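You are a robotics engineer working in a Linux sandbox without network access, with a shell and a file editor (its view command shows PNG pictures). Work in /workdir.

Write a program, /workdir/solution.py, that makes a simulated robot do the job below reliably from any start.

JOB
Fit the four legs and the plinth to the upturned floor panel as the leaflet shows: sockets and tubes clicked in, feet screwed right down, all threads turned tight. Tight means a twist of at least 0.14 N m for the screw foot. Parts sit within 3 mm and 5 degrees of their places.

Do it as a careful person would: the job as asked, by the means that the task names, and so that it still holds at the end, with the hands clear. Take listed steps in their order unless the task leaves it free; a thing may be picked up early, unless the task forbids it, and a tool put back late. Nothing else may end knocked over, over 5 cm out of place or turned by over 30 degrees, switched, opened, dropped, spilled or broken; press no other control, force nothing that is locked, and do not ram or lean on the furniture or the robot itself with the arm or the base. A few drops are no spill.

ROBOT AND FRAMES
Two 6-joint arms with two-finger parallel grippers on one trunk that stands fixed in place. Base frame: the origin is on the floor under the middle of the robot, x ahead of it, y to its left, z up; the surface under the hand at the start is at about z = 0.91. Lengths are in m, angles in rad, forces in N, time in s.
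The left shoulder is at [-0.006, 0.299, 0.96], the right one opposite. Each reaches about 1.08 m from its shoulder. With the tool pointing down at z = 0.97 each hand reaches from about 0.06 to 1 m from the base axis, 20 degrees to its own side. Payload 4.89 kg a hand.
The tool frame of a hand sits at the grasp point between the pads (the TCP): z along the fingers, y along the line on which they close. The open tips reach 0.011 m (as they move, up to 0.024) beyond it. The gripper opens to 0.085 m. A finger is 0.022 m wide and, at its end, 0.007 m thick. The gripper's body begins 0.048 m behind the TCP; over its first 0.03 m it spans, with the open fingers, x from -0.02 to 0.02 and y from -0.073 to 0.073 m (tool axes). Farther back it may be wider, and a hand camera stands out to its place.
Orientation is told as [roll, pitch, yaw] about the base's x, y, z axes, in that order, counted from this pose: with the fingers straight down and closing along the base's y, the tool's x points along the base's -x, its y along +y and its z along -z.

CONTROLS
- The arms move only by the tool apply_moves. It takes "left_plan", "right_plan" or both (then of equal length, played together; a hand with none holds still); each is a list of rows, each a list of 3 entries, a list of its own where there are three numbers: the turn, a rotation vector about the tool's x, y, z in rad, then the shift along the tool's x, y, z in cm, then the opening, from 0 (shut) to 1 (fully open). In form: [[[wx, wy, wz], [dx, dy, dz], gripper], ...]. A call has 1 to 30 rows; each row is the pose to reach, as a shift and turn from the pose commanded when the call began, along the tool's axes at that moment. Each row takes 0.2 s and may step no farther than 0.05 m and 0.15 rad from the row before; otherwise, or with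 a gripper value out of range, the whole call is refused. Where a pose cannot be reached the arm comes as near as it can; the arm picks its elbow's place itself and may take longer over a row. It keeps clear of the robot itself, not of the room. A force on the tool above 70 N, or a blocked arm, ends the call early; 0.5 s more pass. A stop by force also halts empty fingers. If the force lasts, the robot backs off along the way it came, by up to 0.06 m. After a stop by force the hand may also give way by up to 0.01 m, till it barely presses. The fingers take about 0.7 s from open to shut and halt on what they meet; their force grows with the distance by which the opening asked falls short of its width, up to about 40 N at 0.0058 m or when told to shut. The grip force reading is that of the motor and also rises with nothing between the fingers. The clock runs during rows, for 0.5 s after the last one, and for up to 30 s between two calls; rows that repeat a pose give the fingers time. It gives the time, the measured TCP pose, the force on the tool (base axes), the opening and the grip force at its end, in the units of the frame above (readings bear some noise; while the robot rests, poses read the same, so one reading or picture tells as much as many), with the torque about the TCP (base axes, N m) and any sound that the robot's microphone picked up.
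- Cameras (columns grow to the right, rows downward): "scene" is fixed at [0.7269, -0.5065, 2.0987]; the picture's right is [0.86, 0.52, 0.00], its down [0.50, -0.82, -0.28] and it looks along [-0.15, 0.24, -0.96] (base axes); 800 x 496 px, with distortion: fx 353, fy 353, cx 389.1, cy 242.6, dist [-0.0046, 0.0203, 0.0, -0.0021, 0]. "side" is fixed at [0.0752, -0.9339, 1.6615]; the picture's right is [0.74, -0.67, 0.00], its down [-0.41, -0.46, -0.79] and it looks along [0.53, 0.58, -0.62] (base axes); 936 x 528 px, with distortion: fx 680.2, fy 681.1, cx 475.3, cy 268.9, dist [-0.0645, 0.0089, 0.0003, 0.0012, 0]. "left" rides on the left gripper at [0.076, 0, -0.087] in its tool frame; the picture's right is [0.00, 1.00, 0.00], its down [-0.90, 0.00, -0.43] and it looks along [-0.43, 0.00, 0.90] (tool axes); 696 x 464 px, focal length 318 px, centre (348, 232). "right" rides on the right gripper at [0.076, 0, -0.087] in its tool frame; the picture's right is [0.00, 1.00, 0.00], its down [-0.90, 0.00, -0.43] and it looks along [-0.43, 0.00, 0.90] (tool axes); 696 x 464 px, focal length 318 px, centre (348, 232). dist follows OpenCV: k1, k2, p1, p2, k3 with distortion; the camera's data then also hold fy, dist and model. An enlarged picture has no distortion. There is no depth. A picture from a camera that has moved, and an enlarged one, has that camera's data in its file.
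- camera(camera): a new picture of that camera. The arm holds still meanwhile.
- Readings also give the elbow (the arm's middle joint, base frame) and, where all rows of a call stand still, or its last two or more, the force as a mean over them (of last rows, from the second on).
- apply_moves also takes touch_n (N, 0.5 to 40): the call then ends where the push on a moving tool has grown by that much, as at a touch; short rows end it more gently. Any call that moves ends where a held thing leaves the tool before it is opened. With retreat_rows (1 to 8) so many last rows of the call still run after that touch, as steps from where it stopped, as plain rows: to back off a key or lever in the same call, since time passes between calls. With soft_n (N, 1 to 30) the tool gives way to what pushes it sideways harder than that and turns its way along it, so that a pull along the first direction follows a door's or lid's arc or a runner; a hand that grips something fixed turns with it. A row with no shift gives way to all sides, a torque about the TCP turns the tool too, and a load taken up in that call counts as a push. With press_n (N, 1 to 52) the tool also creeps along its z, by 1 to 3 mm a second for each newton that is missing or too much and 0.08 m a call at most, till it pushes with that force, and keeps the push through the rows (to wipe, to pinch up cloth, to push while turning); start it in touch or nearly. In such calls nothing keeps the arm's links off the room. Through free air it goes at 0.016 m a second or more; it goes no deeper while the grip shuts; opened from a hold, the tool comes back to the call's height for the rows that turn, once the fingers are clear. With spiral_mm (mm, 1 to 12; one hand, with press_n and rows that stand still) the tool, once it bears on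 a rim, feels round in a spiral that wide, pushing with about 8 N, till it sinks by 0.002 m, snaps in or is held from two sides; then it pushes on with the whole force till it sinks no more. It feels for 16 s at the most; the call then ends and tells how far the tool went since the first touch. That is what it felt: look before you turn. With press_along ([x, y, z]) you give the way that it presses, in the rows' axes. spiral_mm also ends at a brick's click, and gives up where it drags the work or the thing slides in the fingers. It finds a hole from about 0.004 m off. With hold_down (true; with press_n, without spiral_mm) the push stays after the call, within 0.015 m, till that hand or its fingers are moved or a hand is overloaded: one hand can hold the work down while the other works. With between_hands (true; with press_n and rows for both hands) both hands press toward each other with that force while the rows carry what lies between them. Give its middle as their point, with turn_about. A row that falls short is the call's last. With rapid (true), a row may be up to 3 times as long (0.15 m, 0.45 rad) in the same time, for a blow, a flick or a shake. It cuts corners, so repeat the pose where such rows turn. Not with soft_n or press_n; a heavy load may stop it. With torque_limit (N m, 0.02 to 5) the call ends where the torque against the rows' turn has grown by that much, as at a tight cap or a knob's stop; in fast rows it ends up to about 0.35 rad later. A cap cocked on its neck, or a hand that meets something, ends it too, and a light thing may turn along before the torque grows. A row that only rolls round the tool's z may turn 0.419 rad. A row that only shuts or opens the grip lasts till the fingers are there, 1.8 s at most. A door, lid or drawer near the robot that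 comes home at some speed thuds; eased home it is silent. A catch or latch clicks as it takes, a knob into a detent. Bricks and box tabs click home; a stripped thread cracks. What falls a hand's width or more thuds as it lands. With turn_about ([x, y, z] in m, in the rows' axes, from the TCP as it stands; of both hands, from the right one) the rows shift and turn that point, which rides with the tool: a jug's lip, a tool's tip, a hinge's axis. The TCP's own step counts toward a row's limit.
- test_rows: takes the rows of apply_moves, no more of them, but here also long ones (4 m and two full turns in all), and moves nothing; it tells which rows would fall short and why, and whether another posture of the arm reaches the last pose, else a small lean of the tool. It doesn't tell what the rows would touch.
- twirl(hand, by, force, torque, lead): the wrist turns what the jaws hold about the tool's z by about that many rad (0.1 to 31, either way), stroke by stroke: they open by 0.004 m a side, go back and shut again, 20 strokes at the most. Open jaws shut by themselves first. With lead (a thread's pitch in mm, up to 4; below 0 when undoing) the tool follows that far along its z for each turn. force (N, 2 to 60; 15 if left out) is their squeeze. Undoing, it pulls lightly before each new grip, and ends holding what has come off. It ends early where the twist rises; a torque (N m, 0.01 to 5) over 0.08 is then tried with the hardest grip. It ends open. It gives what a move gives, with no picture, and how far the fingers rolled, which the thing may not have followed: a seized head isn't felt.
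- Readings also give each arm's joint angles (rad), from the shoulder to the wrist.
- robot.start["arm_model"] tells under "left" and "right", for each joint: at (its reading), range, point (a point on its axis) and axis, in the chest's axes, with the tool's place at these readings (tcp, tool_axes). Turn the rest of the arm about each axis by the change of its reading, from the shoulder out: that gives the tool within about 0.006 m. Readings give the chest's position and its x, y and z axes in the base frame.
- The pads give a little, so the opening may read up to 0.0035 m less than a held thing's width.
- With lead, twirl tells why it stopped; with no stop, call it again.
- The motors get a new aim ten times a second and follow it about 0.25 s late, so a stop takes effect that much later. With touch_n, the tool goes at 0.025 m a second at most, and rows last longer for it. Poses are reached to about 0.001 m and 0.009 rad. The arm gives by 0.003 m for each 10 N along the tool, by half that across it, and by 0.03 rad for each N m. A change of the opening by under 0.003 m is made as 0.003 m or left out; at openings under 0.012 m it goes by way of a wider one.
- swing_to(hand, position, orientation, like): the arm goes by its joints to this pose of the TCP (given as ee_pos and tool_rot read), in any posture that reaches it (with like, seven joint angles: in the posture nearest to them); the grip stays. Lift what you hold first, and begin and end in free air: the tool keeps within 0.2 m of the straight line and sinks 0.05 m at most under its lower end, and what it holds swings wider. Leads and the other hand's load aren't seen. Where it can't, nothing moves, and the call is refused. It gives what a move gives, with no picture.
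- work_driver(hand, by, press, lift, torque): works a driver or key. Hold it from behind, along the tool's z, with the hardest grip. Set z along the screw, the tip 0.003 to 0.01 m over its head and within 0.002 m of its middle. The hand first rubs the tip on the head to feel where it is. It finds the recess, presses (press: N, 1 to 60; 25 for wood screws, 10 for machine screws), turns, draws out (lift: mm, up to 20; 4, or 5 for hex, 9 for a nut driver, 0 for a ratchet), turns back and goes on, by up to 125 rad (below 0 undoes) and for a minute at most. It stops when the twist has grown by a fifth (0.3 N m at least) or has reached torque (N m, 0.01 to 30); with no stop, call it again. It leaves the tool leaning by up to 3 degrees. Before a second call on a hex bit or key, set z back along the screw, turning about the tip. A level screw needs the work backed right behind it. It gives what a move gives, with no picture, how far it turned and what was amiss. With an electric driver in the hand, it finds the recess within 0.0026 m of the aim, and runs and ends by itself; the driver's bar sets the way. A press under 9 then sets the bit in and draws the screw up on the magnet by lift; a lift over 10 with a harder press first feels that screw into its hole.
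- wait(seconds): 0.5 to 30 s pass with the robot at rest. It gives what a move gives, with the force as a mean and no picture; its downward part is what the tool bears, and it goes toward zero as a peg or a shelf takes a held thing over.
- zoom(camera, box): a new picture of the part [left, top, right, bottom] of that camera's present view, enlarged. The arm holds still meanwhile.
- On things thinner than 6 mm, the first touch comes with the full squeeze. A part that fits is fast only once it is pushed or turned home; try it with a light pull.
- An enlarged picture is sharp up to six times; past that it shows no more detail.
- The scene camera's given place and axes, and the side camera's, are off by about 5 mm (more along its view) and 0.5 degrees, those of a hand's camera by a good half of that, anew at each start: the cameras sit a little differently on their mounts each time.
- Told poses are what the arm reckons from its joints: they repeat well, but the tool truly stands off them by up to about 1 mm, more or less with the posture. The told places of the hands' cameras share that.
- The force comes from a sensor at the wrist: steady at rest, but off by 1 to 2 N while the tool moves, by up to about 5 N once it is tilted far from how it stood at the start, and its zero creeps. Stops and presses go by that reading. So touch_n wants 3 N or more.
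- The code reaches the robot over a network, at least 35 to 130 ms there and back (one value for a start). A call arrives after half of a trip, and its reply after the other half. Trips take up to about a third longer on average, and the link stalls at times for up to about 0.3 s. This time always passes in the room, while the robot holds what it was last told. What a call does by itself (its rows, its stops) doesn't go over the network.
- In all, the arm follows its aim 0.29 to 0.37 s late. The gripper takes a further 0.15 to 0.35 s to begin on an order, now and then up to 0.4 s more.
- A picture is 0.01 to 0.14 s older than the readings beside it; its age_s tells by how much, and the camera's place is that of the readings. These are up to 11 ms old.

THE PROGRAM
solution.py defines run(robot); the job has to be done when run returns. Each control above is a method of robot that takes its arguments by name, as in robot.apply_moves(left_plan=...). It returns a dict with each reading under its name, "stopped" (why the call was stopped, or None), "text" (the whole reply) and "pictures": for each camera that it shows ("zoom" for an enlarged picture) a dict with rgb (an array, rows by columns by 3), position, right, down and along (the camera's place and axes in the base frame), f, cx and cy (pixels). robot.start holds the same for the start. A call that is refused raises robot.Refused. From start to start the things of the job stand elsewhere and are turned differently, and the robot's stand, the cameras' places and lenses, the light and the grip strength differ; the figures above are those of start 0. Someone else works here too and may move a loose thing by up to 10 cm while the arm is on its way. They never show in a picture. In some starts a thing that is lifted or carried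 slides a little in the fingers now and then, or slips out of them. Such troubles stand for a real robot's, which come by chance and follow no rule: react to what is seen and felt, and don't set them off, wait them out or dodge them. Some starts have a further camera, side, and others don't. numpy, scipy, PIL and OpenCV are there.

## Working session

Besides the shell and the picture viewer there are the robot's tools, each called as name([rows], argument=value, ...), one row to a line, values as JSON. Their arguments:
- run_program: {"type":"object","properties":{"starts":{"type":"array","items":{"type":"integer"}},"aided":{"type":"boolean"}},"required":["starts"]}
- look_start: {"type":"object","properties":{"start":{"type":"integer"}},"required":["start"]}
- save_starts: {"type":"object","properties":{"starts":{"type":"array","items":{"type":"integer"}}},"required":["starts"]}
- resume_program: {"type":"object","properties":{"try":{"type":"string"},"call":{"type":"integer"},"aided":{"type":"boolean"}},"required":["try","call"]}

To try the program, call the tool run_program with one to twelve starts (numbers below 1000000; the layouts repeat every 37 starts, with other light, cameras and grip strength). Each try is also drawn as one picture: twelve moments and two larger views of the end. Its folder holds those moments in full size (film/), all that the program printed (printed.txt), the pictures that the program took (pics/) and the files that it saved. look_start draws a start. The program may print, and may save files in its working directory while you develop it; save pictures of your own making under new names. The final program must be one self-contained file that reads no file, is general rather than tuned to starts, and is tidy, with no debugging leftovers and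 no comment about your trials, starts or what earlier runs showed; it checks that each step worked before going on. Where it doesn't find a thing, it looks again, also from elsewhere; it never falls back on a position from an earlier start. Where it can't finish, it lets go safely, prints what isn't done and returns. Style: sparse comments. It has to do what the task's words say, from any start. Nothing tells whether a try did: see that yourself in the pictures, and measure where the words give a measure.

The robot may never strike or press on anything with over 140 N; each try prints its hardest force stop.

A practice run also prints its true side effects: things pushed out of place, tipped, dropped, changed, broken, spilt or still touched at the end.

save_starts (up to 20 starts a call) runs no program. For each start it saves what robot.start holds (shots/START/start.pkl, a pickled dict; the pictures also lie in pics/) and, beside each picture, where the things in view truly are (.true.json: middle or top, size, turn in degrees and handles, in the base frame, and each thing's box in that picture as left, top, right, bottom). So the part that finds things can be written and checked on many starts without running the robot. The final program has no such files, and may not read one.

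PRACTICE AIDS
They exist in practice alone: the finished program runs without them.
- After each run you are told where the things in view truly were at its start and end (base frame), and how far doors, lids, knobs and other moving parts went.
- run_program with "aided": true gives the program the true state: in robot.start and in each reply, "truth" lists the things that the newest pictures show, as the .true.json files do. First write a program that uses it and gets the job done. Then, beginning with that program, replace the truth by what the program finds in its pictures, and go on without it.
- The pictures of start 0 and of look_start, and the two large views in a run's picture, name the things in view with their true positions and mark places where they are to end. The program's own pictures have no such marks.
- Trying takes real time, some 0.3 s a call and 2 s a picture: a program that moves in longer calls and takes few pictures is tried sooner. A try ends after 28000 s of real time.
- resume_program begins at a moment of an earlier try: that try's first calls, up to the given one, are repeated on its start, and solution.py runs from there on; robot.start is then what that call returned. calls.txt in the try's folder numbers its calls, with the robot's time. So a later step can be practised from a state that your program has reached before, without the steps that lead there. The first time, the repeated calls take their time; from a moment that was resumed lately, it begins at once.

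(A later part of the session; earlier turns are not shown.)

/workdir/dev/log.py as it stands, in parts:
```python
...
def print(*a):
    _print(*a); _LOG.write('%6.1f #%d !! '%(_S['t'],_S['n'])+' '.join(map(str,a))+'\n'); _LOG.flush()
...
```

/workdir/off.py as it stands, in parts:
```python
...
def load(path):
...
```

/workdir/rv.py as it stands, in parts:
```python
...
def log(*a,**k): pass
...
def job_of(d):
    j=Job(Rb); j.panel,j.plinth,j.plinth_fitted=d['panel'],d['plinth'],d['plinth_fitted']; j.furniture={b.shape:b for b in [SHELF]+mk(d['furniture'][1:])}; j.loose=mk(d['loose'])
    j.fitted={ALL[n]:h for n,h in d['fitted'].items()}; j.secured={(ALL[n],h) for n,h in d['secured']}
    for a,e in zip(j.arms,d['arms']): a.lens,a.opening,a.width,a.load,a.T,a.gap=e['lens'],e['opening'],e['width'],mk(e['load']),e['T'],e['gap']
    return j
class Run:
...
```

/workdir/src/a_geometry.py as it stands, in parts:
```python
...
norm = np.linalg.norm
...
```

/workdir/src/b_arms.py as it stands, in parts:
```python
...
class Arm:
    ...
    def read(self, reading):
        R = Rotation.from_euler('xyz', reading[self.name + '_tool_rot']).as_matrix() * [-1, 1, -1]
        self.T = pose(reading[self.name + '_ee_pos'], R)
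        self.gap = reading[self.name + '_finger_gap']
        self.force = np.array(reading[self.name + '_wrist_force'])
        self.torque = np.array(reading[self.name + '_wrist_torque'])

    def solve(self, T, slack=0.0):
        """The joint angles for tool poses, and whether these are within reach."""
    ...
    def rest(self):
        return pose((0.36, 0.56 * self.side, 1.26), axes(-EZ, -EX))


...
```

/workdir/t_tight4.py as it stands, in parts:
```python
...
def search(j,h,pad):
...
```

run_program(starts=[140,115,116,126,127,128,129,130,131,132,133,135], aided=true)

```text
start 140: the program ran to its end; ended at 1294 s after 617 calls; force stops 0; side effects: none; picture: runs/032_start140/film.png
truly, at the start (base frame, m): unit floor panel middle [0.63, 0.014, 0.928], turned 179.0 degrees; plinth board middle [0.893, 0.068, 0.991], turned -95.0 degrees; leg socket middle [0.541, 0.26, 0.947], turned -90.0 degrees; leg socket middle [0.479, 0.409, 0.931], turned -100.0 degrees; leg socket middle [0.541, -0.26, 0.947], turned -90.0 degrees; leg socket middle [0.487, -0.364, 0.94], turned 3.0 degrees; leg tube middle [0.63, 0.236, 0.935], turned 162.0 degrees; leg tube middle [0.61, 0.41, 0.933], turned 90.0 degrees; leg tube middle [0.657, -0.232, 0.935], turned -179.0 degrees; leg tube middle [0.601, -0.276, 0.976], turned -3.0 degrees; screw foot middle [0.713, 0.263, 0.944], turned 23.0 degrees; screw foot middle [0.776, 0.424, 0.929], turned -29.0 degrees; screw foot middle [0.827, -0.251, 0.935], turned -77.0 degrees; screw foot middle [0.722, -0.359, 0.945], turned 99.0 degrees; leg parts board middle [0.639, 0.0, 0.925], turned -90.0 degrees
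truly, at the end (base frame, m): unit floor panel middle [0.633, 0.014, 0.928], turned 178.0 degrees; plinth board middle [0.631, -0.058, 1.009], turned 178.0 degrees; leg socket middle [0.766, 0.116, 0.948], turned -117.0 degrees; leg socket middle [0.506, 0.123, 0.948], turned -139.0 degrees; leg socket middle [0.502, -0.027, 0.948], turned 7.0 degrees; leg socket middle [0.762, -0.034, 0.948], turned 40.0 degrees; leg tube middle [0.506, 0.123, 1.0], turned 23.0 degrees; leg tube middle [0.766, 0.116, 1.0], turned 151.0 degrees; leg tube middle [0.762, -0.034, 1.0], turned -171.0 degrees; leg tube middle [0.502, -0.027, 1.0], turned 65.0 degrees; screw foot middle [0.766, 0.116, 1.062], turned -5.0 degrees; screw foot middle [0.506, 0.123, 1.062], turned 11.0 degrees; screw foot middle [0.502, -0.027, 1.062], turned -58.0 degrees; screw foot middle [0.762, -0.034, 1.062], turned 117.0 degrees
All parts are fitted.
end t=1294 calls 617 pics 134 cpu 109

start 115: the program ran to its end; ended at 1322 s after 623 calls; force stops 0; side effects: none; picture: runs/032_start115/film.png
truly, at the start (base frame, m): unit floor panel middle [0.585, -0.048, 0.928], turned -91.0 degrees; plinth board middle [0.841, -0.012, 0.991], turned -93.0 degrees; leg socket middle [0.421, 0.222, 0.938], turned 132.0 degrees; leg socket middle [0.512, 0.36, 0.938], turned 8.0 degrees; leg socket middle [0.485, -0.307, 0.947], turned -91.0 degrees; leg socket middle [0.423, -0.444, 0.94], turned 163.0 degrees; leg tube middle [0.637, 0.228, 0.935], turned -3.0 degrees; leg tube middle [0.658, 0.303, 0.935], turned -72.0 degrees; leg tube middle [0.527, -0.367, 0.976], turned -102.0 degrees; leg tube middle [0.559, -0.434, 0.935], turned -62.0 degrees; screw foot middle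 [0.71, 0.211, 0.945], turned -91.0 degrees; screw foot middle [0.771, 0.355, 0.935], turned 72.0 degrees; screw foot middle [0.705, -0.309, 0.945], turned -91.0 degrees; screw foot middle [0.662, -0.423, 0.944], turned -146.0 degrees; leg parts board middle [0.585, -0.048, 0.925], turned -91.0 degrees
truly, at the end (base frame, m): unit floor panel middle [0.583, -0.047, 0.928], turned -91.0 degrees; plinth board middle [0.655, -0.048, 1.009], turned -91.0 degrees; leg socket middle [0.48, 0.085, 0.948], turned 113.0 degrees; leg socket middle [0.63, 0.082, 0.948], turned 64.0 degrees; leg socket middle [0.475, -0.175, 0.948], turned 5.0 degrees; leg socket middle [0.625, -0.178, 0.948], turned -82.0 degrees; leg tube middle [0.48, 0.085, 1.0], turned 160.0 degrees; leg tube middle [0.63, 0.082, 1.0], turned 143.0 degrees; leg tube middle [0.625, -0.178, 1.0], turned 7.0 degrees; leg tube middle [0.475, -0.175, 1.0], turned -49.0 degrees; screw foot middle [0.63, 0.082, 1.062], turned 20.0 degrees; screw foot middle [0.48, 0.085, 1.062], turned 121.0 degrees; screw foot middle [0.475, -0.175, 1.062], turned 141.0 degrees; screw foot middle [0.625, -0.178, 1.062], turned -97.0 degrees
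Trying again: a foot is not where it was.
All parts are fitted.
end t=1322 calls 623 pics 132 cpu 112

start 116: the program ran to its end; ended at 1262 s after 598 calls; force stops 0; side effects: none; picture: runs/032_start116/film.png
truly, at the start (base frame, m): unit floor panel middle [0.642, -0.149, 0.928], turned -90.0 degrees; plinth board middle [0.898, -0.151, 0.991], turned -92.0 degrees; leg socket middle [0.543, 0.111, 0.947], turned -90.0 degrees; leg socket middle [0.543, 0.201, 0.947], turned -90.0 degrees; leg socket middle [0.589, -0.389, 0.941], turned -118.0 degrees; leg socket middle [0.483, -0.542, 0.94], turned -113.0 degrees; leg tube middle [0.682, 0.167, 0.935], turned 1.0 degrees; leg tube middle [0.541, 0.351, 0.926], turned -77.0 degrees; leg tube middle [0.683, -0.409, 0.935], turned 17.0 degrees; leg tube middle [0.65, -0.532, 0.935], turned -62.0 degrees; screw foot middle [0.632, 0.097, 0.944], turned -154.0 degrees; screw foot middle [0.715, 0.237, 0.944], turned 159.0 degrees; screw foot middle [0.766, -0.408, 0.945], turned -90.0 degrees; screw foot middle [0.716, -0.522, 0.944], turned 104.0 degrees; leg parts board middle [0.642, -0.149, 0.925], turned -90.0 degrees
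truly, at the end (base frame, m): unit floor panel middle [0.641, -0.148, 0.928], turned -90.0 degrees; plinth board middle [0.713, -0.148, 1.009], turned -90.0 degrees; leg socket middle [0.535, -0.019, 0.948], turned -125.0 degrees; leg socket middle [0.685, -0.018, 0.948], turned -140.0 degrees; leg socket middle [0.536, -0.279, 0.948], turned -125.0 degrees; leg socket middle [0.686, -0.278, 0.948], turned -74.0 degrees; leg tube middle [0.685, -0.018, 1.0], turned 54.0 degrees; leg tube middle [0.535, -0.019, 1.0], turned -162.0 degrees; leg tube middle [0.686, -0.278, 1.0], turned -68.0 degrees; leg tube middle [0.536, -0.279, 1.0], turned -77.0 degrees; screw foot middle [0.535, -0.019, 1.062], turned -146.0 degrees; screw foot middle [0.685, -0.018, 1.062], turned -150.0 degrees; screw foot middle [0.536, -0.279, 1.062], turned -63.0 degrees; screw foot middle [0.686, -0.278, 1.062], turned 164.0 degrees
All parts are fitted.
end t=1262 calls 598 pics 126 cpu 108

start 126: the program ran to its end; ended at 1337 s after 615 calls; force stops 0; side effects: none; picture: runs/032_start126/film.png
truly, at the start (base frame, m): unit floor panel middle [0.733, -0.062, 0.928], turned -89.0 degrees; plinth board middle [0.985, 0.001, 0.991], turned -88.0 degrees; leg socket middle [0.633, 0.197, 0.947], turned -89.0 degrees; leg socket middle [0.68, 0.349, 0.931], turned -110.0 degrees; leg socket middle [0.597, -0.311, 0.941], turned 103.0 degrees; leg socket middle [0.588, -0.432, 0.941], turned 140.0 degrees; leg tube middle [0.698, 0.218, 0.935], turned -54.0 degrees; leg tube middle [0.803, 0.331, 0.935], turned 78.0 degrees; leg tube middle [0.716, -0.364, 0.935], turned -51.0 degrees; leg tube middle [0.771, -0.435, 0.935], turned -64.0 degrees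; screw foot middle [0.79, 0.182, 0.944], turned 167.0 degrees; screw foot middle [0.909, 0.282, 0.935], turned 101.0 degrees; screw foot middle [0.808, -0.294, 0.944], turned -112.0 degrees; screw foot middle [0.902, -0.435, 0.944], turned -41.0 degrees; leg parts board middle [0.733, -0.062, 0.925], turned -89.0 degrees
truly, at the end (base frame, m): unit floor panel middle [0.735, -0.063, 0.928], turned -90.0 degrees; plinth board middle [0.808, -0.063, 1.009], turned -90.0 degrees; leg socket middle [0.63, 0.068, 0.948], turned -124.0 degrees; leg socket middle [0.78, 0.067, 0.948], turned -146.0 degrees; leg socket middle [0.629, -0.192, 0.948], turned 128.0 degrees; leg socket middle [0.779, -0.193, 0.948], turned 144.0 degrees; leg tube middle [0.63, 0.068, 1.0], turned 159.0 degrees; leg tube middle [0.78, 0.067, 1.0], turned 159.0 degrees; leg tube middle [0.629, -0.192, 1.0], turned -50.0 degrees; leg tube middle [0.779, -0.193, 1.0], turned -153.0 degrees; screw foot middle [0.78, 0.067, 1.062], turned -118.0 degrees; screw foot middle [0.63, 0.068, 1.062], turned 95.0 degrees; screw foot middle [0.629, -0.192, 1.062], turned -102.0 degrees; screw foot middle [0.779, -0.193, 1.062], turned -47.0 degrees
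All parts are fitted.
end t=1337 calls 615 pics 124 cpu 111

start 127: the program ran to its end; ended at 1251 s after 610 calls; force stops 0; side effects: none; picture: runs/032_start127/film.png
truly, at the start (base frame, m): unit floor panel middle [0.639, -0.1, 0.928], turned -90.0 degrees; plinth board middle [0.919, -0.097, 0.992], turned -93.0 degrees; leg socket middle [0.482, 0.145, 0.94], turned 41.0 degrees; leg socket middle [0.482, 0.314, 0.931], turned 119.0 degrees; leg socket middle [0.5, -0.377, 0.941], turned -128.0 degrees; leg socket middle [0.473, -0.479, 0.938], turned -83.0 degrees; leg tube middle [0.6, 0.145, 0.935], turned -116.0 degrees; leg tube middle [0.678, 0.259, 0.935], turned -123.0 degrees; leg tube middle [0.654, -0.396, 0.935], turned -13.0 degrees; leg tube middle [0.668, -0.517, 0.932], turned -90.0 degrees; screw foot middle [0.687, 0.186, 0.944], turned 153.0 degrees; screw foot middle [0.584, 0.242, 0.944], turned -168.0 degrees; screw foot middle [0.762, -0.36, 0.945], turned -90.0 degrees; screw foot middle [0.687, -0.447, 0.944], turned 177.0 degrees; leg parts board middle [0.639, -0.1, 0.925], turned -90.0 degrees
truly, at the end (base frame, m): unit floor panel middle [0.638, -0.1, 0.928], turned -90.0 degrees; plinth board middle [0.709, -0.101, 1.009], turned -90.0 degrees; leg socket middle [0.533, 0.031, 0.948], turned 156.0 degrees; leg socket middle [0.683, 0.03, 0.948], turned 23.0 degrees; leg socket middle [0.682, -0.23, 0.948], turned -130.0 degrees; leg socket middle [0.532, -0.229, 0.948], turned -76.0 degrees; leg tube middle [0.533, 0.031, 1.0], turned 144.0 degrees; leg tube middle [0.683, 0.03, 1.0], turned 142.0 degrees; leg tube middle [0.532, -0.229, 1.0], turned -51.0 degrees; leg tube middle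 [0.682, -0.23, 1.0], turned -53.0 degrees; screw foot middle [0.683, 0.03, 1.062], turned -104.0 degrees; screw foot middle [0.533, 0.031, 1.062], turned -113.0 degrees; screw foot middle [0.532, -0.229, 1.062], turned 137.0 degrees; screw foot middle [0.682, -0.23, 1.062], turned 66.0 degrees
All parts are fitted.
end t=1251 calls 610 pics 125 cpu 99

start 128: the program ran to its end; ended at 1413 s after 632 calls; force stops 0; side effects: none; picture: runs/032_start128/film.png
truly, at the start (base frame, m): unit floor panel middle [0.734, -0.066, 0.928], turned -90.0 degrees; plinth board middle [1.002, 0.044, 0.991], turned -99.0 degrees; leg socket middle [0.571, 0.195, 0.938], turned 51.0 degrees; leg socket middle [0.603, 0.336, 0.938], turned -156.0 degrees; leg socket middle [0.57, -0.337, 0.94], turned -117.0 degrees; leg socket middle [0.691, -0.438, 0.94], turned -2.0 degrees; leg tube middle [0.749, 0.194, 0.976], turned -90.0 degrees; leg tube middle [0.712, 0.272, 0.935], turned 7.0 degrees; leg tube middle [0.784, -0.299, 0.976], turned 57.0 degrees; leg tube middle [0.796, -0.38, 0.935], turned -28.0 degrees; screw foot middle [0.82, 0.312, 0.945], turned 44.0 degrees; screw foot middle [0.929, 0.332, 0.932], turned 96.0 degrees; screw foot middle [0.893, -0.375, 0.945], turned -77.0 degrees; screw foot middle [0.895, -0.464, 0.944], turned 123.0 degrees; leg parts board middle [0.734, -0.066, 0.925], turned -90.0 degrees
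truly, at the end (base frame, m): unit floor panel middle [0.732, -0.064, 0.928], turned -91.0 degrees; plinth board middle [0.804, -0.066, 1.009], turned -91.0 degrees; leg socket middle [0.629, 0.067, 0.948], turned 16.0 degrees; leg socket middle [0.779, 0.065, 0.948], turned 103.0 degrees; leg socket middle [0.624, -0.193, 0.948], turned 171.0 degrees; leg socket middle [0.774, -0.195, 0.948], turned -15.0 degrees; leg tube middle [0.779, 0.065, 1.0], turned 129.0 degrees; leg tube middle [0.629, 0.067, 1.0], turned 38.0 degrees; leg tube middle [0.774, -0.195, 1.0], turned 75.0 degrees; leg tube middle [0.624, -0.193, 1.0], turned -48.0 degrees; screw foot middle [0.779, 0.065, 1.062], turned 18.0 degrees; screw foot middle [0.629, 0.067, 1.062], turned 37.0 degrees; screw foot middle [0.774, -0.195, 1.062], turned -50.0 degrees; screw foot middle [0.624, -0.193, 1.062], turned 172.0 degrees
Trying again: a tube slipped from the fingers.
All parts are fitted.
end t=1412 calls 632 pics 134 cpu 117

start 129: the program ran to its end; ended at 1319 s after 626 calls; force stops 0; side effects: none; picture: runs/032_start129/film.png
truly, at the start (base frame, m): unit floor panel middle [0.58, -0.037, 0.928], turned -90.0 degrees; plinth board middle [0.859, 0.014, 0.991], turned -80.0 degrees; leg socket middle [0.436, 0.202, 0.941], turned -128.0 degrees; leg socket middle [0.478, 0.377, 0.932], turned -10.0 degrees; leg socket middle [0.433, -0.327, 0.941], turned 62.0 degrees; leg socket middle [0.454, -0.454, 0.931], turned -172.0 degrees; leg tube middle [0.623, 0.208, 0.935], turned -36.0 degrees; leg tube middle [0.638, 0.331, 0.935], turned -51.0 degrees; leg tube middle [0.658, -0.361, 0.935], turned 28.0 degrees; leg tube middle [0.575, -0.431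, 0.935], turned -83.0 degrees; screw foot middle [0.769, 0.245, 0.929], turned 151.0 degrees; screw foot middle [0.56, 0.307, 0.944], turned -8.0 degrees; screw foot middle [0.704, -0.296, 0.945], turned -90.0 degrees; screw foot middle [0.774, -0.376, 0.929], turned 116.0 degrees; leg parts board middle [0.58, -0.037, 0.925], turned -90.0 degrees
truly, at the end (base frame, m): unit floor panel middle [0.581, -0.037, 0.928], turned -90.0 degrees; plinth board middle [0.653, -0.038, 1.009], turned -90.0 degrees; leg socket middle [0.476, 0.093, 0.948], turned 0.0 degrees; leg socket middle [0.626, 0.093, 0.948], turned 73.0 degrees; leg socket middle [0.475, -0.167, 0.948], turned 72.0 degrees; leg socket middle [0.625, -0.167, 0.948], turned -74.0 degrees; leg tube middle [0.476, 0.093, 1.0], turned -177.0 degrees; leg tube middle [0.626, 0.093, 1.0], turned 151.0 degrees; leg tube middle [0.475, -0.167, 1.0], turned -74.0 degrees; leg tube middle [0.625, -0.167, 1.0], turned -175.0 degrees; screw foot middle [0.476, 0.093, 1.062], turned 141.0 degrees; screw foot middle [0.626, 0.093, 1.062], turned -93.0 degrees; screw foot middle [0.625, -0.167, 1.062], turned 155.0 degrees; screw foot middle [0.475, -0.167, 1.062], turned 129.0 degrees
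Trying again: a tube is not where it was.
All parts are fitted.
end t=1318 calls 626 pics 140 cpu 149

start 130: the program ran to its end; ended at 2090 s after 765 calls; force stops 0; side effects: none; picture: runs/032_start130/film.png
truly, at the start (base frame, m): unit floor panel middle [0.639, -0.1, 0.928], turned -90.0 degrees; plinth board middle [0.896, -0.073, 0.991], turned -88.0 degrees; leg socket middle [0.541, 0.16, 0.947], turned -90.0 degrees; leg socket middle [0.481, 0.282, 0.94], turned -153.0 degrees; leg socket middle [0.582, -0.337, 0.941], turned -135.0 degrees; leg socket middle [0.541, -0.515, 0.932], turned 33.0 degrees; leg tube middle [0.688, 0.164, 0.935], turned -18.0 degrees; leg tube middle [0.594, 0.252, 0.935], turned -71.0 degrees; leg tube middle [0.681, -0.35, 0.935], turned -15.0 degrees; leg tube middle [0.628, -0.519, 0.931], turned -90.0 degrees; screw foot middle [0.83, 0.258, 0.929], turned -84.0 degrees; screw foot middle [0.713, 0.28, 0.944], turned -153.0 degrees; screw foot middle [0.832, -0.375, 0.929], turned -85.0 degrees; screw foot middle [0.724, -0.451, 0.945], turned 81.0 degrees; leg parts board middle [0.639, -0.1, 0.925], turned -90.0 degrees
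truly, at the end (base frame, m): unit floor panel middle [0.639, -0.101, 0.928], turned -90.0 degrees; plinth board middle [0.896, -0.073, 0.991], turned -88.0 degrees; leg socket middle [0.684, 0.029, 0.948], turned -107.0 degrees; leg socket middle [0.534, 0.029, 0.948], turned -32.0 degrees; leg socket middle [0.534, -0.231, 0.948], turned -150.0 degrees; leg socket middle [0.684, -0.231, 0.948], turned -76.0 degrees; leg tube middle [0.684, 0.029, 1.0], turned 149.0 degrees; leg tube middle [0.534, 0.029, 1.0], turned 133.0 degrees; leg tube middle [0.684, -0.231, 1.0], turned -59.0 degrees; leg tube middle [0.789, -1.044, 0.926], turned 107.0 degrees; screw foot middle [0.83, 0.258, 0.929], turned -84.0 degrees; screw foot middle [0.713, 0.28, 0.944], turned -153.0 degrees; screw foot middle [0.832, -0.375, 0.929], turned -85.0 degrees; screw foot middle [0.724, -0.451, 0.945], turned 81.0 degrees
Trying again: a tube slipped from the fingers.
Trying again: the right hand was stopped on its way: stopped in row 5 (right hand): the held thing left the tool; the commanded pose is now the measured one.
Trying again: no tube was found.
Trying again: no tube was found.
Trying again: no tube was found.
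Trying again: no tube was found.
Trying again: no tube was found.
Trying again: no tube was found.
Trying again: no tube was found.
Trying again: no tube was found.
Giving up: too many tries.
Not done: tube 4, foot 1, foot 2, foot 3, foot 4, plinth.
end t=2090 calls 765 pics 298 cpu 756

start 131: the program ran to its end; ended at 1391 s after 616 calls; force stops 0; side effects: none; picture: runs/032_start131/film.png
truly, at the start (base frame, m): unit floor panel middle [0.73, -0.148, 0.928], turned -90.0 degrees; plinth board middle [1.005, -0.099, 0.991], turned -101.0 degrees; leg socket middle [0.676, 0.084, 0.941], turned -50.0 degrees; leg socket middle [0.659, 0.269, 0.932], turned -172.0 degrees; leg socket middle [0.634, -0.409, 0.947], turned -90.0 degrees; leg socket middle [0.689, -0.532, 0.941], turned -93.0 degrees; leg tube middle [0.807, 0.122, 0.935], turned -20.0 degrees; leg tube middle [0.7, 0.175, 0.935], turned -19.0 degrees; leg tube middle [0.769, -0.385, 0.935], turned -7.0 degrees; leg tube middle [0.747, -0.663, 0.926], turned -128.0 degrees; screw foot middle [0.768, 0.231, 0.944], turned 57.0 degrees; screw foot middle [0.92, 0.213, 0.929], turned -30.0 degrees; screw foot middle [0.854, -0.408, 0.945], turned -90.0 degrees; screw foot middle [0.897, -0.561, 0.935], turned -9.0 degrees; leg parts board middle [0.73, -0.148, 0.925], turned -90.0 degrees
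truly, at the end (base frame, m): unit floor panel middle [0.732, -0.15, 0.928], turned -90.0 degrees; plinth board middle [0.804, -0.151, 1.009], turned -90.0 degrees; leg socket middle [0.627, -0.02, 0.948], turned -91.0 degrees; leg socket middle [0.777, -0.02, 0.948], turned -77.0 degrees; leg socket middle [0.776, -0.28, 0.948], turned -4.0 degrees; leg socket middle [0.626, -0.28, 0.948], turned -99.0 degrees; leg tube middle [0.627, -0.02, 1.0], turned 63.0 degrees; leg tube middle [0.777, -0.02, 1.0], turned 147.0 degrees; leg tube middle [0.776, -0.28, 1.0], turned 148.0 degrees; leg tube middle [0.626, -0.28, 1.0], turned -149.0 degrees; screw foot middle [0.777, -0.02, 1.062], turned 169.0 degrees; screw foot middle [0.627, -0.02, 1.062], turned -39.0 degrees; screw foot middle [0.626, -0.28, 1.062], turned 150.0 degrees; screw foot middle [0.776, -0.28, 1.062], turned -14.0 degrees
All parts are fitted.
end t=1391 calls 616 pics 125 cpu 103

start 132: the program ran to its end; ended at 1373 s after 643 calls; force stops 0; side effects: none; picture: runs/032_start132/film.png
truly, at the start (base frame, m): unit floor panel middle [0.686, -0.04, 0.928], turned -89.0 degrees; plinth board middle [0.92, -0.014, 0.991], turned -91.0 degrees; leg socket middle [0.544, 0.23, 0.941], turned -80.0 degrees; leg socket middle [0.527, 0.334, 0.94], turned 164.0 degrees; leg socket middle [0.526, -0.307, 0.94], turned 44.0 degrees; leg socket middle [0.592, -0.391, 0.947], turned -89.0 degrees; leg tube middle [0.689, 0.257, 0.935], turned 22.0 degrees; leg tube middle [0.713, 0.366, 0.934], turned 91.0 degrees; leg tube middle [0.723, -0.333, 0.935], turned -14.0 degrees; leg tube middle [0.757, -0.395, 0.976], turned 93.0 degrees; screw foot middle [0.764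, 0.202, 0.944], turned 115.0 degrees; screw foot middle [0.848, 0.254, 0.944], turned 26.0 degrees; screw foot middle [0.663, -0.403, 0.944], turned 95.0 degrees; screw foot middle [0.812, -0.389, 0.945], turned -89.0 degrees; leg parts board middle [0.686, -0.04, 0.925], turned -89.0 degrees
truly, at the end (base frame, m): unit floor panel middle [0.685, -0.041, 0.928], turned -89.0 degrees; plinth board middle [0.757, -0.041, 1.009], turned -89.0 degrees; leg socket middle [0.728, 0.09, 0.948], turned -102.0 degrees; leg socket middle [0.578, 0.088, 0.948], turned 113.0 degrees; leg socket middle [0.731, -0.17, 0.948], turned -165.0 degrees; leg socket middle [0.581, -0.172, 0.948], turned -6.0 degrees; leg tube middle [0.578, 0.088, 1.0], turned 41.0 degrees; leg tube middle [0.728, 0.09, 1.0], turned 160.0 degrees; leg tube middle [0.731, -0.17, 1.0], turned -155.0 degrees; leg tube middle [0.581, -0.172, 1.0], turned -171.0 degrees; screw foot middle [0.578, 0.088, 1.062], turned -173.0 degrees; screw foot middle [0.728, 0.09, 1.062], turned 92.0 degrees; screw foot middle [0.731, -0.17, 1.062], turned 123.0 degrees; screw foot middle [0.581, -0.172, 1.062], turned 138.0 degrees
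All parts are fitted.
end t=1373 calls 643 pics 138 cpu 115

start 133: the program ran to its end; ended at 1257 s after 607 calls; force stops 0; side effects: none; picture: runs/032_start133/film.png
truly, at the start (base frame, m): unit floor panel middle [0.639, -0.05, 0.928], turned -90.0 degrees; plinth board middle [0.917, -0.007, 0.991], turned -99.0 degrees; leg socket middle [0.483, 0.204, 0.94], turned -123.0 degrees; leg socket middle [0.472, 0.364, 0.932], turned 104.0 degrees; leg socket middle [0.615, -0.289, 0.94], turned 18.0 degrees; leg socket middle [0.523, -0.458, 0.938], turned 151.0 degrees; leg tube middle [0.651, 0.21, 0.976], turned -90.0 degrees; leg tube middle [0.609, 0.331, 0.935], turned 83.0 degrees; leg tube middle [0.707, -0.412, 0.935], turned -71.0 degrees; leg tube middle [0.632, -0.461, 0.933], turned -90.0 degrees; screw foot middle [0.719, 0.271, 0.944], turned 92.0 degrees; screw foot middle [0.826, 0.344, 0.933], turned -96.0 degrees; screw foot middle [0.724, -0.295, 0.945], turned -22.0 degrees; screw foot middle [0.827, -0.321, 0.933], turned 113.0 degrees; leg parts board middle [0.639, -0.05, 0.925], turned -90.0 degrees
truly, at the end (base frame, m): unit floor panel middle [0.641, -0.05, 0.928], turned -90.0 degrees; plinth board middle [0.714, -0.05, 1.009], turned -90.0 degrees; leg socket middle [0.536, 0.08, 0.948], turned -154.0 degrees; leg socket middle [0.686, 0.08, 0.948], turned -141.0 degrees; leg socket middle [0.535, -0.18, 0.948], turned 101.0 degrees; leg socket middle [0.685, -0.18, 0.948], turned -105.0 degrees; leg tube middle [0.536, 0.08, 1.0], turned -130.0 degrees; leg tube middle [0.686, 0.08, 1.0], turned 145.0 degrees; leg tube middle [0.535, -0.18, 1.0], turned 26.0 degrees; leg tube middle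 [0.685, -0.18, 1.0], turned -167.0 degrees; screw foot middle [0.686, 0.08, 1.062], turned 145.0 degrees; screw foot middle [0.536, 0.08, 1.062], turned -161.0 degrees; screw foot middle [0.685, -0.18, 1.062], turned -30.0 degrees; screw foot middle [0.535, -0.18, 1.062], turned 148.0 degrees
All parts are fitted.
end t=1257 calls 607 pics 123 cpu 94

start 135: the program ran to its end; ended at 1333 s after 621 calls; force stops 0; side effects: none; picture: runs/032_start135/film.png
truly, at the start (base frame, m): unit floor panel middle [0.639, 0.05, 0.928], turned -90.0 degrees; plinth board middle [0.92, 0.059, 0.991], turned -104.0 degrees; leg socket middle [0.586, 0.302, 0.941], turned -160.0 degrees; leg socket middle [0.472, 0.343, 0.94], turned 76.0 degrees; leg socket middle [0.541, -0.21, 0.947], turned -90.0 degrees; leg socket middle [0.526, -0.355, 0.938], turned -152.0 degrees; leg tube middle [0.704, 0.291, 0.935], turned -42.0 degrees; leg tube middle [0.66, 0.362, 0.935], turned -57.0 degrees; leg tube middle [0.622, -0.236, 0.935], turned 39.0 degrees; leg tube middle [0.559, -0.48, 0.926], turned -117.0 degrees; screw foot middle [0.762, 0.31, 0.945], turned -90.0 degrees; screw foot middle [0.679, 0.474, 0.929], turned -24.0 degrees; screw foot middle [0.707, -0.23, 0.944], turned 97.0 degrees; screw foot middle [0.696, -0.33, 0.944], turned 107.0 degrees; leg parts board middle [0.639, 0.05, 0.925], turned -90.0 degrees
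truly, at the end (base frame, m): unit floor panel middle [0.639, 0.05, 0.928], turned -90.0 degrees; plinth board middle [0.71, 0.05, 1.009], turned -90.0 degrees; leg socket middle [0.683, 0.18, 0.948], turned 164.0 degrees; leg socket middle [0.533, 0.18, 0.948], turned 41.0 degrees; leg socket middle [0.683, -0.08, 0.948], turned 163.0 degrees; leg socket middle [0.533, -0.08, 0.948], turned -10.0 degrees; leg tube middle [0.533, 0.18, 1.0], turned 60.0 degrees; leg tube middle [0.683, 0.18, 1.0], turned 158.0 degrees; leg tube middle [0.683, -0.08, 1.0], turned -155.0 degrees; leg tube middle [0.533, -0.08, 1.0], turned -23.0 degrees; screw foot middle [0.533, 0.18, 1.062], turned -127.0 degrees; screw foot middle [0.683, 0.18, 1.062], turned -162.0 degrees; screw foot middle [0.533, -0.08, 1.062], turned -18.0 degrees; screw foot middle [0.683, -0.08, 1.062], turned 111.0 degrees
All parts are fitted.
end t=1333 calls 621 pics 128 cpu 96
```

```bash
cd /workdir; awk '($1>430 && $1<760)' runs/032_start130/log.txt | cut -c1-150 | head -48; cat > t_x.py <<'E'
from rv import *
import re
for d in sorted(glob.glob('runs/02[1-9]_*')+glob.glob('runs/03*')):
    try: L=open(d+'/log.txt').read().splitlines()
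    except Exception: continue
    ev=[l for l in L if 'held thing left' in l and 'STOP' in l]
    if not ev: continue
    r=Run(d[5:])
    for l in ev:
        n=int(l.split()[1][1:])
        if n not in r.states: continue
        j0,j1=job_of(r.states[n-1]),job_of(r.states[n]); k=0 if 'left hand' in l else 1
        a0,a1=j0.arms[k],j1.arms[k]
        if not a0.load: print(d[5:],n,'no load'); continue
        name=a0.load[0].shape.name; end=None
        later=[p for p in r.pics.values() if p['n']>n and p['truth']]
        print(d[5:],n,name,'from',a0.T[:3,3].round(2),'at',a1.T[:3,3].round(2),re.search(r'row \d+',l).group(0))
E
python3 t_x.py
```

```text
 436.7 #190 p55 listed [0.69, 0.2, 1.0] found=[('tube', np.float64(1.73)), ('tube', np.float64(1.56)), ('tube', np.float64(1.45)), ('foot', np.float64
 450.9 #194 p57 inspect tube 0.73 [0.55, -0.36, 0.41] ERR [-0.9, -0.7, 1.4] tilt 90.3/90
 450.9 #194 p57 plan 1.36 29.2 61.1 [90.0, 13.8, 20.0, 1.0]
 455.3 #196 p58 before 0.86 0.62
 459.9 #198 p58 gripped 31.6
 479.9 #205 p60 in hand 0.88 [-1.41, -1.16, 2.77] [0.1, -0.03, -0.25] ERR [0.4, -1.8, -1.3] tilt 0.2/1
 479.9 #205 p60 panel 0.85 [2.4, 1.31] PERR [-1.5, -1.1]
 479.9 #205 p60 target 0.76 [-0.49, -1.51, -0.46] PERR [0.9, 0.2]
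 483.5 #207 p60 lowered 4 [0.1, 0.2, 22.0] [0.1, 0.2, -0.6]
 486.9 #208 p60 lowered 10 [0.5, -0.24, 0.74] [0.2, 0.5, 8.2]
 488.1 #209 p60 TEXT heard: snap
 488.1 #209 p60 press 32 [-1.8, 3.7, 17.8] 1031.9 sounds=heard: snap
 503.0 #217 p62 inspect tube 0.83 [1.33, -1.67, -1.97] ERR [0.1, -1.4, 1.0] tilt 84.3/85
 503.0 #217 p62 plan 1.33 24.0 -62.6 [96.6, -11.5, 20.0, 1.0]
 508.3 #219 p63 before 0.82 0.91
 513.2 #221 p63 gripped 31.6
 516.4 #223 p63 STOP stopped in row 5 (right hand): the held thing left the tool; the commanded pose is now the measured one
 516.4 #223 p63 trouble 
 516.4 #223 !! Trying again: the right hand was stopped on its way: stopped in row 5 (right hand): the held thing left the tool; the commanded pose is
 527.0 #229 p65 panel 0.78 [-2.43, 0.34] PERR [0.9, -1.6]
 536.3 #237 p69 listed [0.64, -0.44, 1.02] found=[('tube', np.float64(1.56)), ('foot', np.float64(1.74)), ('foot', np.float64(1.73)), ('foot', np.floa
 548.4 #242 p71 inspect tube 0.77 [0.89, -0.38, 2.05] ERR [-0.5, -2.5, 3.3] tilt 92.1/90
 548.4 #242 p71 plan 2.31 37.5 58.5 [114.6, 15.3, 20.0, -0.0]
 553.4 #244 p72 before 0.79 1.42
 558.0 #246 p72 gripped 32.8
 577.2 #254 p74 in hand 0.83 [-2.85, -1.38, 1.57] [0.66, -1.52, -0.98] ERR [-0.1, -1.6, 0.7] tilt 1.7/2
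 577.2 #254 p74 panel 0.88 [1.54, 1.27] PERR [-1.6, -1.2]
 577.2 #254 p74 target 0.79 [1.1, -1.02, -0.05] PERR [-0.0, 0.0]
 583.0 #256 p74 lowered 4 [-0.06, -0.13, 2.26] [0.0, 0.1, 1.3]
 584.4 #257 p74 press 32 [-1.3, 0.3, 14.6] 1057.8
 585.8 #258 p74 TEXT heard: snap
 585.8 #258 p74 press 48 [-5.0, 3.1, 25.0] 1055.8 sounds=heard: snap
 599.6 #269 p78 listed [0.64, 0.26, 0.94] found=[('foot', np.float64(1.81)), ('foot', np.float64(1.73)), ('foot', np.float64(1.58)), ('foot', np.float
 629.9 #278 p82 listed [0.64, -0.46, 0.94] found=[('foot', np.float64(1.81)), ('foot', np.float64(1.74)), ('foot', np.float64(1.53)), ('foot', np.floa
 661.3 #287 p86 listed [0.64, -0.1, 0.94] found=[('foot', np.float64(1.81)), ('foot', np.float64(1.74)), ('foot', np.float64(1.53)), ('foot', np.float
 692.6 #296 p90 listed [0.94, 0.26, 0.94] found=[('foot', np.float64(1.74)), ('foot', np.float64(1.7)), ('foot', np.float64(1.65)), ('foot', np.float6
 715.2 #305 p94 listed [0.94, -0.46, 0.94] found=[('foot', np.float64(1.7)), ('foot', np.float64(1.65)), ('foot', np.float64(1.53)), ('foot', np.float
 738.8 #314 p98 listed [0.94, -0.1, 0.94] found=[('foot', np.float64(1.7)), ('foot', np.float64(1.65)), ('foot', np.float64(1.53)), ('foot', np.float6
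023_start46 252 tube from [0.68 0.3  1.  ] at [0.7  0.26 1.06] row 5
023_start49 213 tube from [ 0.63 -0.48  0.95] at [ 0.63 -0.48  1.  ] row 3
023_start60 279 no load
028_start60 281 no load
030_start85 403 no load
031_start103 109 no load
031_start103 398 no load
031_start87 239 tube from [0.75 0.27 0.95] at [0.75 0.27 1.  ] row 3
032_start128 177 tube from [ 0.79 -0.33  0.96] at [ 0.79 -0.33  1.  ] row 3
032_start130 174 tube from [0.69 0.2  0.95] at [0.69 0.2  1.  ] row 3
032_start130 223 tube from [ 0.66 -0.51  1.  ] at [ 0.64 -0.44  1.02] row 5
032_start131 253 no load
```

View /workdir/runs/032_start130/film.png

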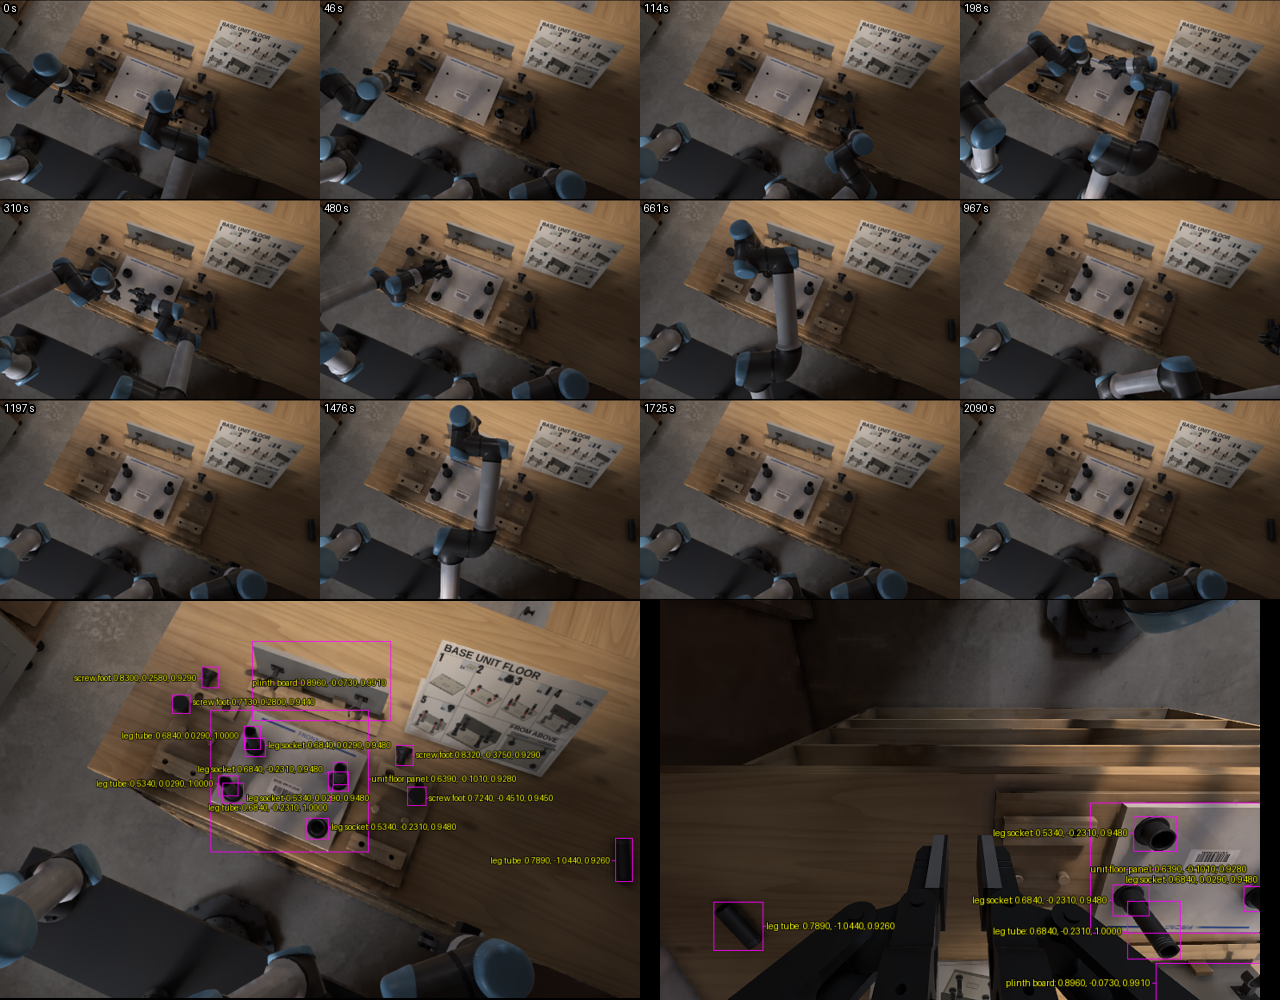

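```bash
cd /workdir && grep -B4 -A3 "#253 " runs/032_start131/log.txt | cut -c1-150; ./lg.sh $(ls runs | grep ^032 | grep -v 130) | grep -v -e "lowered 10 " -e "end t=" -e "All parts" -e "carriage" -e standing | cut -c1-150;  grep -h " twist " runs/032*/log.txt | awk '{print $5}' | sort -n | tr '\n' ' '
```

```text
 566.9 #250 p63 press 45 [-1.1, -0.7, 27.1] 1081.7
 569.5 #251 p63 TEXT heard: snap
 569.5 #251 p63 press 60 [-3.1, -1.7, 44.1] 1079.6 sounds=heard: snap
 571.2 #252 p63 pressed home -0.83
 572.3 #253 p63 STOP stopped in row 2 (right hand): the held thing left the tool; the commanded pose is now the measured one
 580.2 #258 p65 panel 0.75 [-2.03, -0.53] PERR [0.6, -0.3]
 611.4 #271 p69 plinth 0.67 [0.98, -0.09, 0.92] [-0.0, 0.0, -11.1] ERR [-0.3, -0.9, 0.5] yaw -101.1/-101.0 tilt 0
 618.4 #275 p71 panel 0.85 [2.33, 0.4] PERR [-1.5, -0.9]
== 032_start115
 620.5 #279 p79 plinth on 0.71 [0.96, 1.6, -2.2] [-0.16, -0.34, 0.32] 2.41 ERR [-1.2, -0.8, -1.5] yaw -90.8/-91.0 tilt 0
 637.7 #287 p82 before 0.18 6.0
 637.7 #287 !! Trying again: a foot is not where it was.
 817.4 #376 p97 twist 0.61
 865.8 #400 p104 make way [-0.71, 0.0, 0.71] [29.6, 30.0, 30.0] 19.3
1140.9 #535 p119 twist 0.69
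== 032_start116
 282.6 #132 p42 in hand 0.77 [-2.01, 0.46, -1.34] [0.1, 5.3, -0.0] ERR [-0.6, 0.3, 0.2] tilt 5.0/1
 602.1 #284 p82 plinth on 0.76 [1.11, 1.46, -2.11] [-0.09, -0.15, 0.3] 2.32 ERR [-0.5, 0.3, -1.5] yaw -89.9/-90.0 tilt 0
== 032_start126
 660.7 #293 p80 plinth on 0.74 [0.94, -0.71, -0.8] [-0.21, -0.89, 0.15] 0.36 ERR [0.4, -1.1, 0.1] yaw -89.4/-89.0 tilt 0
 811.8 #366 p89 twist 0.53
== 032_start127
 577.9 #272 p77 lowered plinth 4.6 [-0.2, 3.3, -4.5] [0.7, -2.4, -3.5] [-0.27, -0.02, -0.05] [0.36, 0.32, 0.06]
 597.4 #284 p81 plinth on 0.77 [0.1, -0.04, -1.28] [-0.16, -0.34, 0.16] 0.66 ERR [-1.6, 0.1, -0.6] yaw -90.1/-90.0 tilt 0
1229.5 #600 p123 twist 0.8
== 032_start128
 212.2 #91 p31 lowered 10press [0.31, -0.02, 0.17] [1.3, -1.8, 10.1]
 417.5 #177 p49 STOP stopped in row 3 (right hand): the held thing left the tool; the commanded pose is now the measured one
 417.5 #177 !! Trying again: a tube slipped from the fingers.
 748.7 #322 p90 plinth on 0.78 [1.8, 0.53, -1.98] [-0.1, -0.28, -0.38] 1.68 ERR [-0.8, 0.1, -1.3] yaw -90.8/-91.0 tilt 0
1389.6 #622 p132 twist 0.54
== 032_start129
 422.7 #190 p54 before 0.17 2.06
 422.7 #190 !! Trying again: a tube is not where it was.
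 662.1 #301 p88 plinth on 0.77 [0.53, -0.16, -1.28] [0.02, -0.17, 0.34] 0.66 ERR [0.9, -0.2, -0.7] yaw -89.6/-89.0 tilt 0
== 032_start131
 152.5 #65 p26 lowered 10press [-0.0, 0.1, 9.5] [-1.0, 0.3, 10.2]
 156.2 #66 p26 lowered 10pressspiral [2.22, -1.28, 0.36] [0.0, -0.7, 1.7]
 546.0 #239 p61 press 50 [-0.4, 2.8, 33.0] 1012.2
 571.2 #252 p63 pressed home -0.83
 572.3 #253 p63 STOP stopped in row 2 (right hand): the held thing left the tool; the commanded pose is now the measured one
 683.3 #306 p81 plinth on 0.71 [0.31, -1.03, -0.85] [-0.31, -0.53, -0.27] 1.01 ERR [-0.2, -0.8, -0.1] yaw -89.9/-90.0 tilt 0
== 032_start132
 146.5 #63 p27 in hand 0.65 [-1.9, -2.37, 0.75] [0.2, 8.0, -0.0] ERR [-0.8, -2.9, -1.4] tilt 8.4/2
 153.2 #67 p27 lowered 10press [0.4, 0.1, 9.3] [-1.3, -0.6, 9.6]
 158.4 #68 p27 lowered 10pressspiral [-0.28, -2.33, 1.06] [-0.5, -0.5, 2.6]
 396.8 #184 p54 in hand 0.59 [-1.19, -0.93, 0.69] [0.1, -31.5, -0.1] ERR [-7.9, 4.8, 17.1] tilt 31.7/32
 421.9 #194 p56 lowered 10press [0.1, 0.3, 22.5] [-0.7, 0.1, 9.6]
 438.8 #195 p56 lowered 10pressspiral [-0.5, -0.6, 22.0] [-2.8, -5.4, 7.3]
 715.1 #321 p94 plinth on 0.78 [0.75, -0.53, -1.01] [-0.12, -0.11, 0.31] 0.75 ERR [-0.2, -0.9, -0.5] yaw -89.2/-89.0 tilt 0
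 756.4 #340 p99 lowered 10press [2.0, -0.4, 17.6] [3.8, -2.6, 8.8]
 760.5 #341 p99 lowered 10pressspiral [3.5, -1.2, 6.9] [0.2, -0.7, 0.5]
1192.0 #557 p125 twist 0.55
== 032_start133
 613.9 #282 p79 plinth on 0.77 [2.54, 0.16, -1.59] [0.03, -0.57, 0.49] 2.0 ERR [0.7, 0.5, -0.8] yaw -89.8/-90.0 tilt 0
 662.3 #302 p84 lowered 10press [0.6, 0.9, 17.0] [1.9, 4.3, 10.9]
 664.6 #303 p84 lowered 10pressspiral [0.8, 1.5, 8.0] [-0.2, 0.2, 1.4]
 817.6 #384 p95 make way [-0.71, 0.0, 0.71] [30.0, 30.0, 30.0] 19.6
1078.6 #516 p110 twist 0.56
== 032_start135
 263.7 #116 p37 lowered 10press [-0.17, 0.37, 1.06] [-1.7, 0.7, 9.0]
 664.1 #299 p84 plinth on 0.72 [0.09, 0.36, -0.8] [0.21, -0.34, -0.25] 0.44 ERR [-0.9, -0.4, -0.1] yaw -90.3/-90.0 tilt 0
== 032_start140
 639.7 #304 p90 plinth on 0.74 [-0.14, -2.12, -0.3] [-0.39, -0.53, 0.16] 1.57 ERR [0.8, -1.2, 0.5] yaw -181.2/179.0 tilt 0
 945.0 #452 p110 twist 0.66
1002.8 #476 p117 make way [0.0, -1.0, 0.0] [30.0, 30.0, 30.0] 20.8
1018.8 #483 p117 make way [-0.71, 0.0, 0.71] [28.5, 30.0, 30.0] -1000.0
1270.5 #607 p132 twist 0.55
0.23 0.23 0.23 0.23 0.25 0.25 0.25 0.25 0.26 0.26 0.26 0.26 0.26 0.26 0.27 0.27 0.27 0.27 0.27 0.27 0.27 0.27 0.27 0.28 0.29 0.31 0.34 0.36 0.36 0.36 0.39 0.44 0.46 0.48 0.49 0.53 0.54 0.55 0.55 0.56 0.61 0.66 0.69 0.8 
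```

```bash
cd /workdir && grep -B4 " twist 0.[678]" runs/032*/log.txt | grep -e nip -e twist | awk '{print $4,$5}' | tr '\n' ' '; echo; cat > t_x.py <<'E'
from rv import *
r=Run('032_start140')
for n in range(474,487):
    j=job_of(r.states[n]); print(n,*[(a.name[0],a.T[:3,3].round(3).tolist(),a.solve(a.T)[0].round(2).tolist()) for a in j.arms if norm(a.T[:3,3]-a.rest[:3,3])>.02])
E
python3 t_x.py;  awk '($1>985 && $1<1045)' runs/032_start140/log.txt | cut -c1-150 | head
```

```text
p97 nip p97 nip p97 nip p97 nip p97 twist nip 0.22 nip 0.24 nip 0.23 nip 0.68 twist 0.69 nip 0.25 nip 0.24 nip 0.21 nip 0.78 twist 0.8 p110 nip p110 nip p110 nip p110 nip p110 twist 
474 ('l', [0.514, 0.122, 1.127], [0.32, 0.79, 0.59, 0.32, 1.55, 0.01]) ('r', [0.446, 0.093, 1.158], [0.65, 0.03, 1.8, 2.5, 1.39, -1.74])
475 ('l', [0.514, 0.122, 1.127], [0.32, 0.79, 0.59, 0.32, 1.55, 0.01]) ('r', [0.417, 0.088, 1.113], [0.88, 0.11, 2.03, 3.06, 1.93, -2.68])
476 ('l', [0.514, 0.122, 1.127], [0.32, 0.79, 0.59, 0.32, 1.55, 0.01]) ('r', [0.417, 0.088, 1.113], [0.88, 0.11, 2.03, 3.06, 1.93, -2.68])
477 ('l', [0.514, 0.122, 1.127], [0.32, 0.79, 0.59, 0.32, 1.55, 0.01]) ('r', [0.417, 0.028, 1.113], [0.77, -0.02, 2.17, 3.09, 1.84, -2.74])
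478 ('l', [0.515, 0.122, 1.127], [0.32, 0.8, 0.59, 0.32, 1.55, 0.01]) ('r', [0.463, -0.505, 1.228], [-0.51, -0.33, 1.69, 1.56, 1.62, -1.27])
479 ('l', [0.514, 0.122, 1.127], [0.32, 0.79, 0.59, 0.32, 1.55, 0.01])
480 ('l', [0.512, 0.119, 1.114], [0.32, 0.79, 0.63, 0.35, 1.53, 0.02])
481 ('l', [0.513, 0.12, 1.093], [0.32, 0.79, 0.7, 0.4, 1.54, 0.02])
482 ('l', [0.513, 0.12, 1.093], [0.32, 0.79, 0.7, 0.4, 1.54, 0.02])
483 ('l', [0.554, 0.107, 1.117], [0.32, 1.12, 0.0, 0.03, 1.54, 0.02])
484 ('l', [0.512, 0.108, 1.159], [0.34, 0.87, 0.36, 0.15, 1.52, 0.03])
485 ('l', [0.456, 0.123, 1.181], [0.49, -0.24, 1.89, 2.14, 1.82, 0.44])
486 ('l', [0.456, 0.123, 1.181], [0.49, -0.24, 1.89, 2.14, 1.82, 0.44])
 988.6 #470 p115 gripped 48.0
1002.8 #476 p117 make way [0.0, -1.0, 0.0] [30.0, 30.0, 30.0] 20.8
1012.0 #479 p117 in hand 0.8 [-1.1, 1.25, -0.95] [0.0, -0.9, -0.0] ERR [1.7, 0.7, -1.0] tilt 1.0/1
1012.0 #479 p117 panel 0.83 [-0.1, 1.49] PERR [0.7, 0.4]
1012.0 #479 p117 target 0.63 [1.41, -1.45, -0.38] PERR [0.6, 1.9]
1016.0 #481 p117 lowered 4 [0.2, 0.4, 8.1] [0.3, -0.6, 1.7]
1018.8 #483 p117 make way [-0.71, 0.0, 0.71] [28.5, 30.0, 30.0] -1000.0
1026.1 #488 p119 panel 0.76 [-1.6, -0.51] PERR [2.2, 0.9]
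1026.1 #488 p119 target 0.7 [0.7, -0.3, 8.1] PERR [0.6, 0.4]
1026.1 #488 p119 stroke 5.6 0.26 9.1
```

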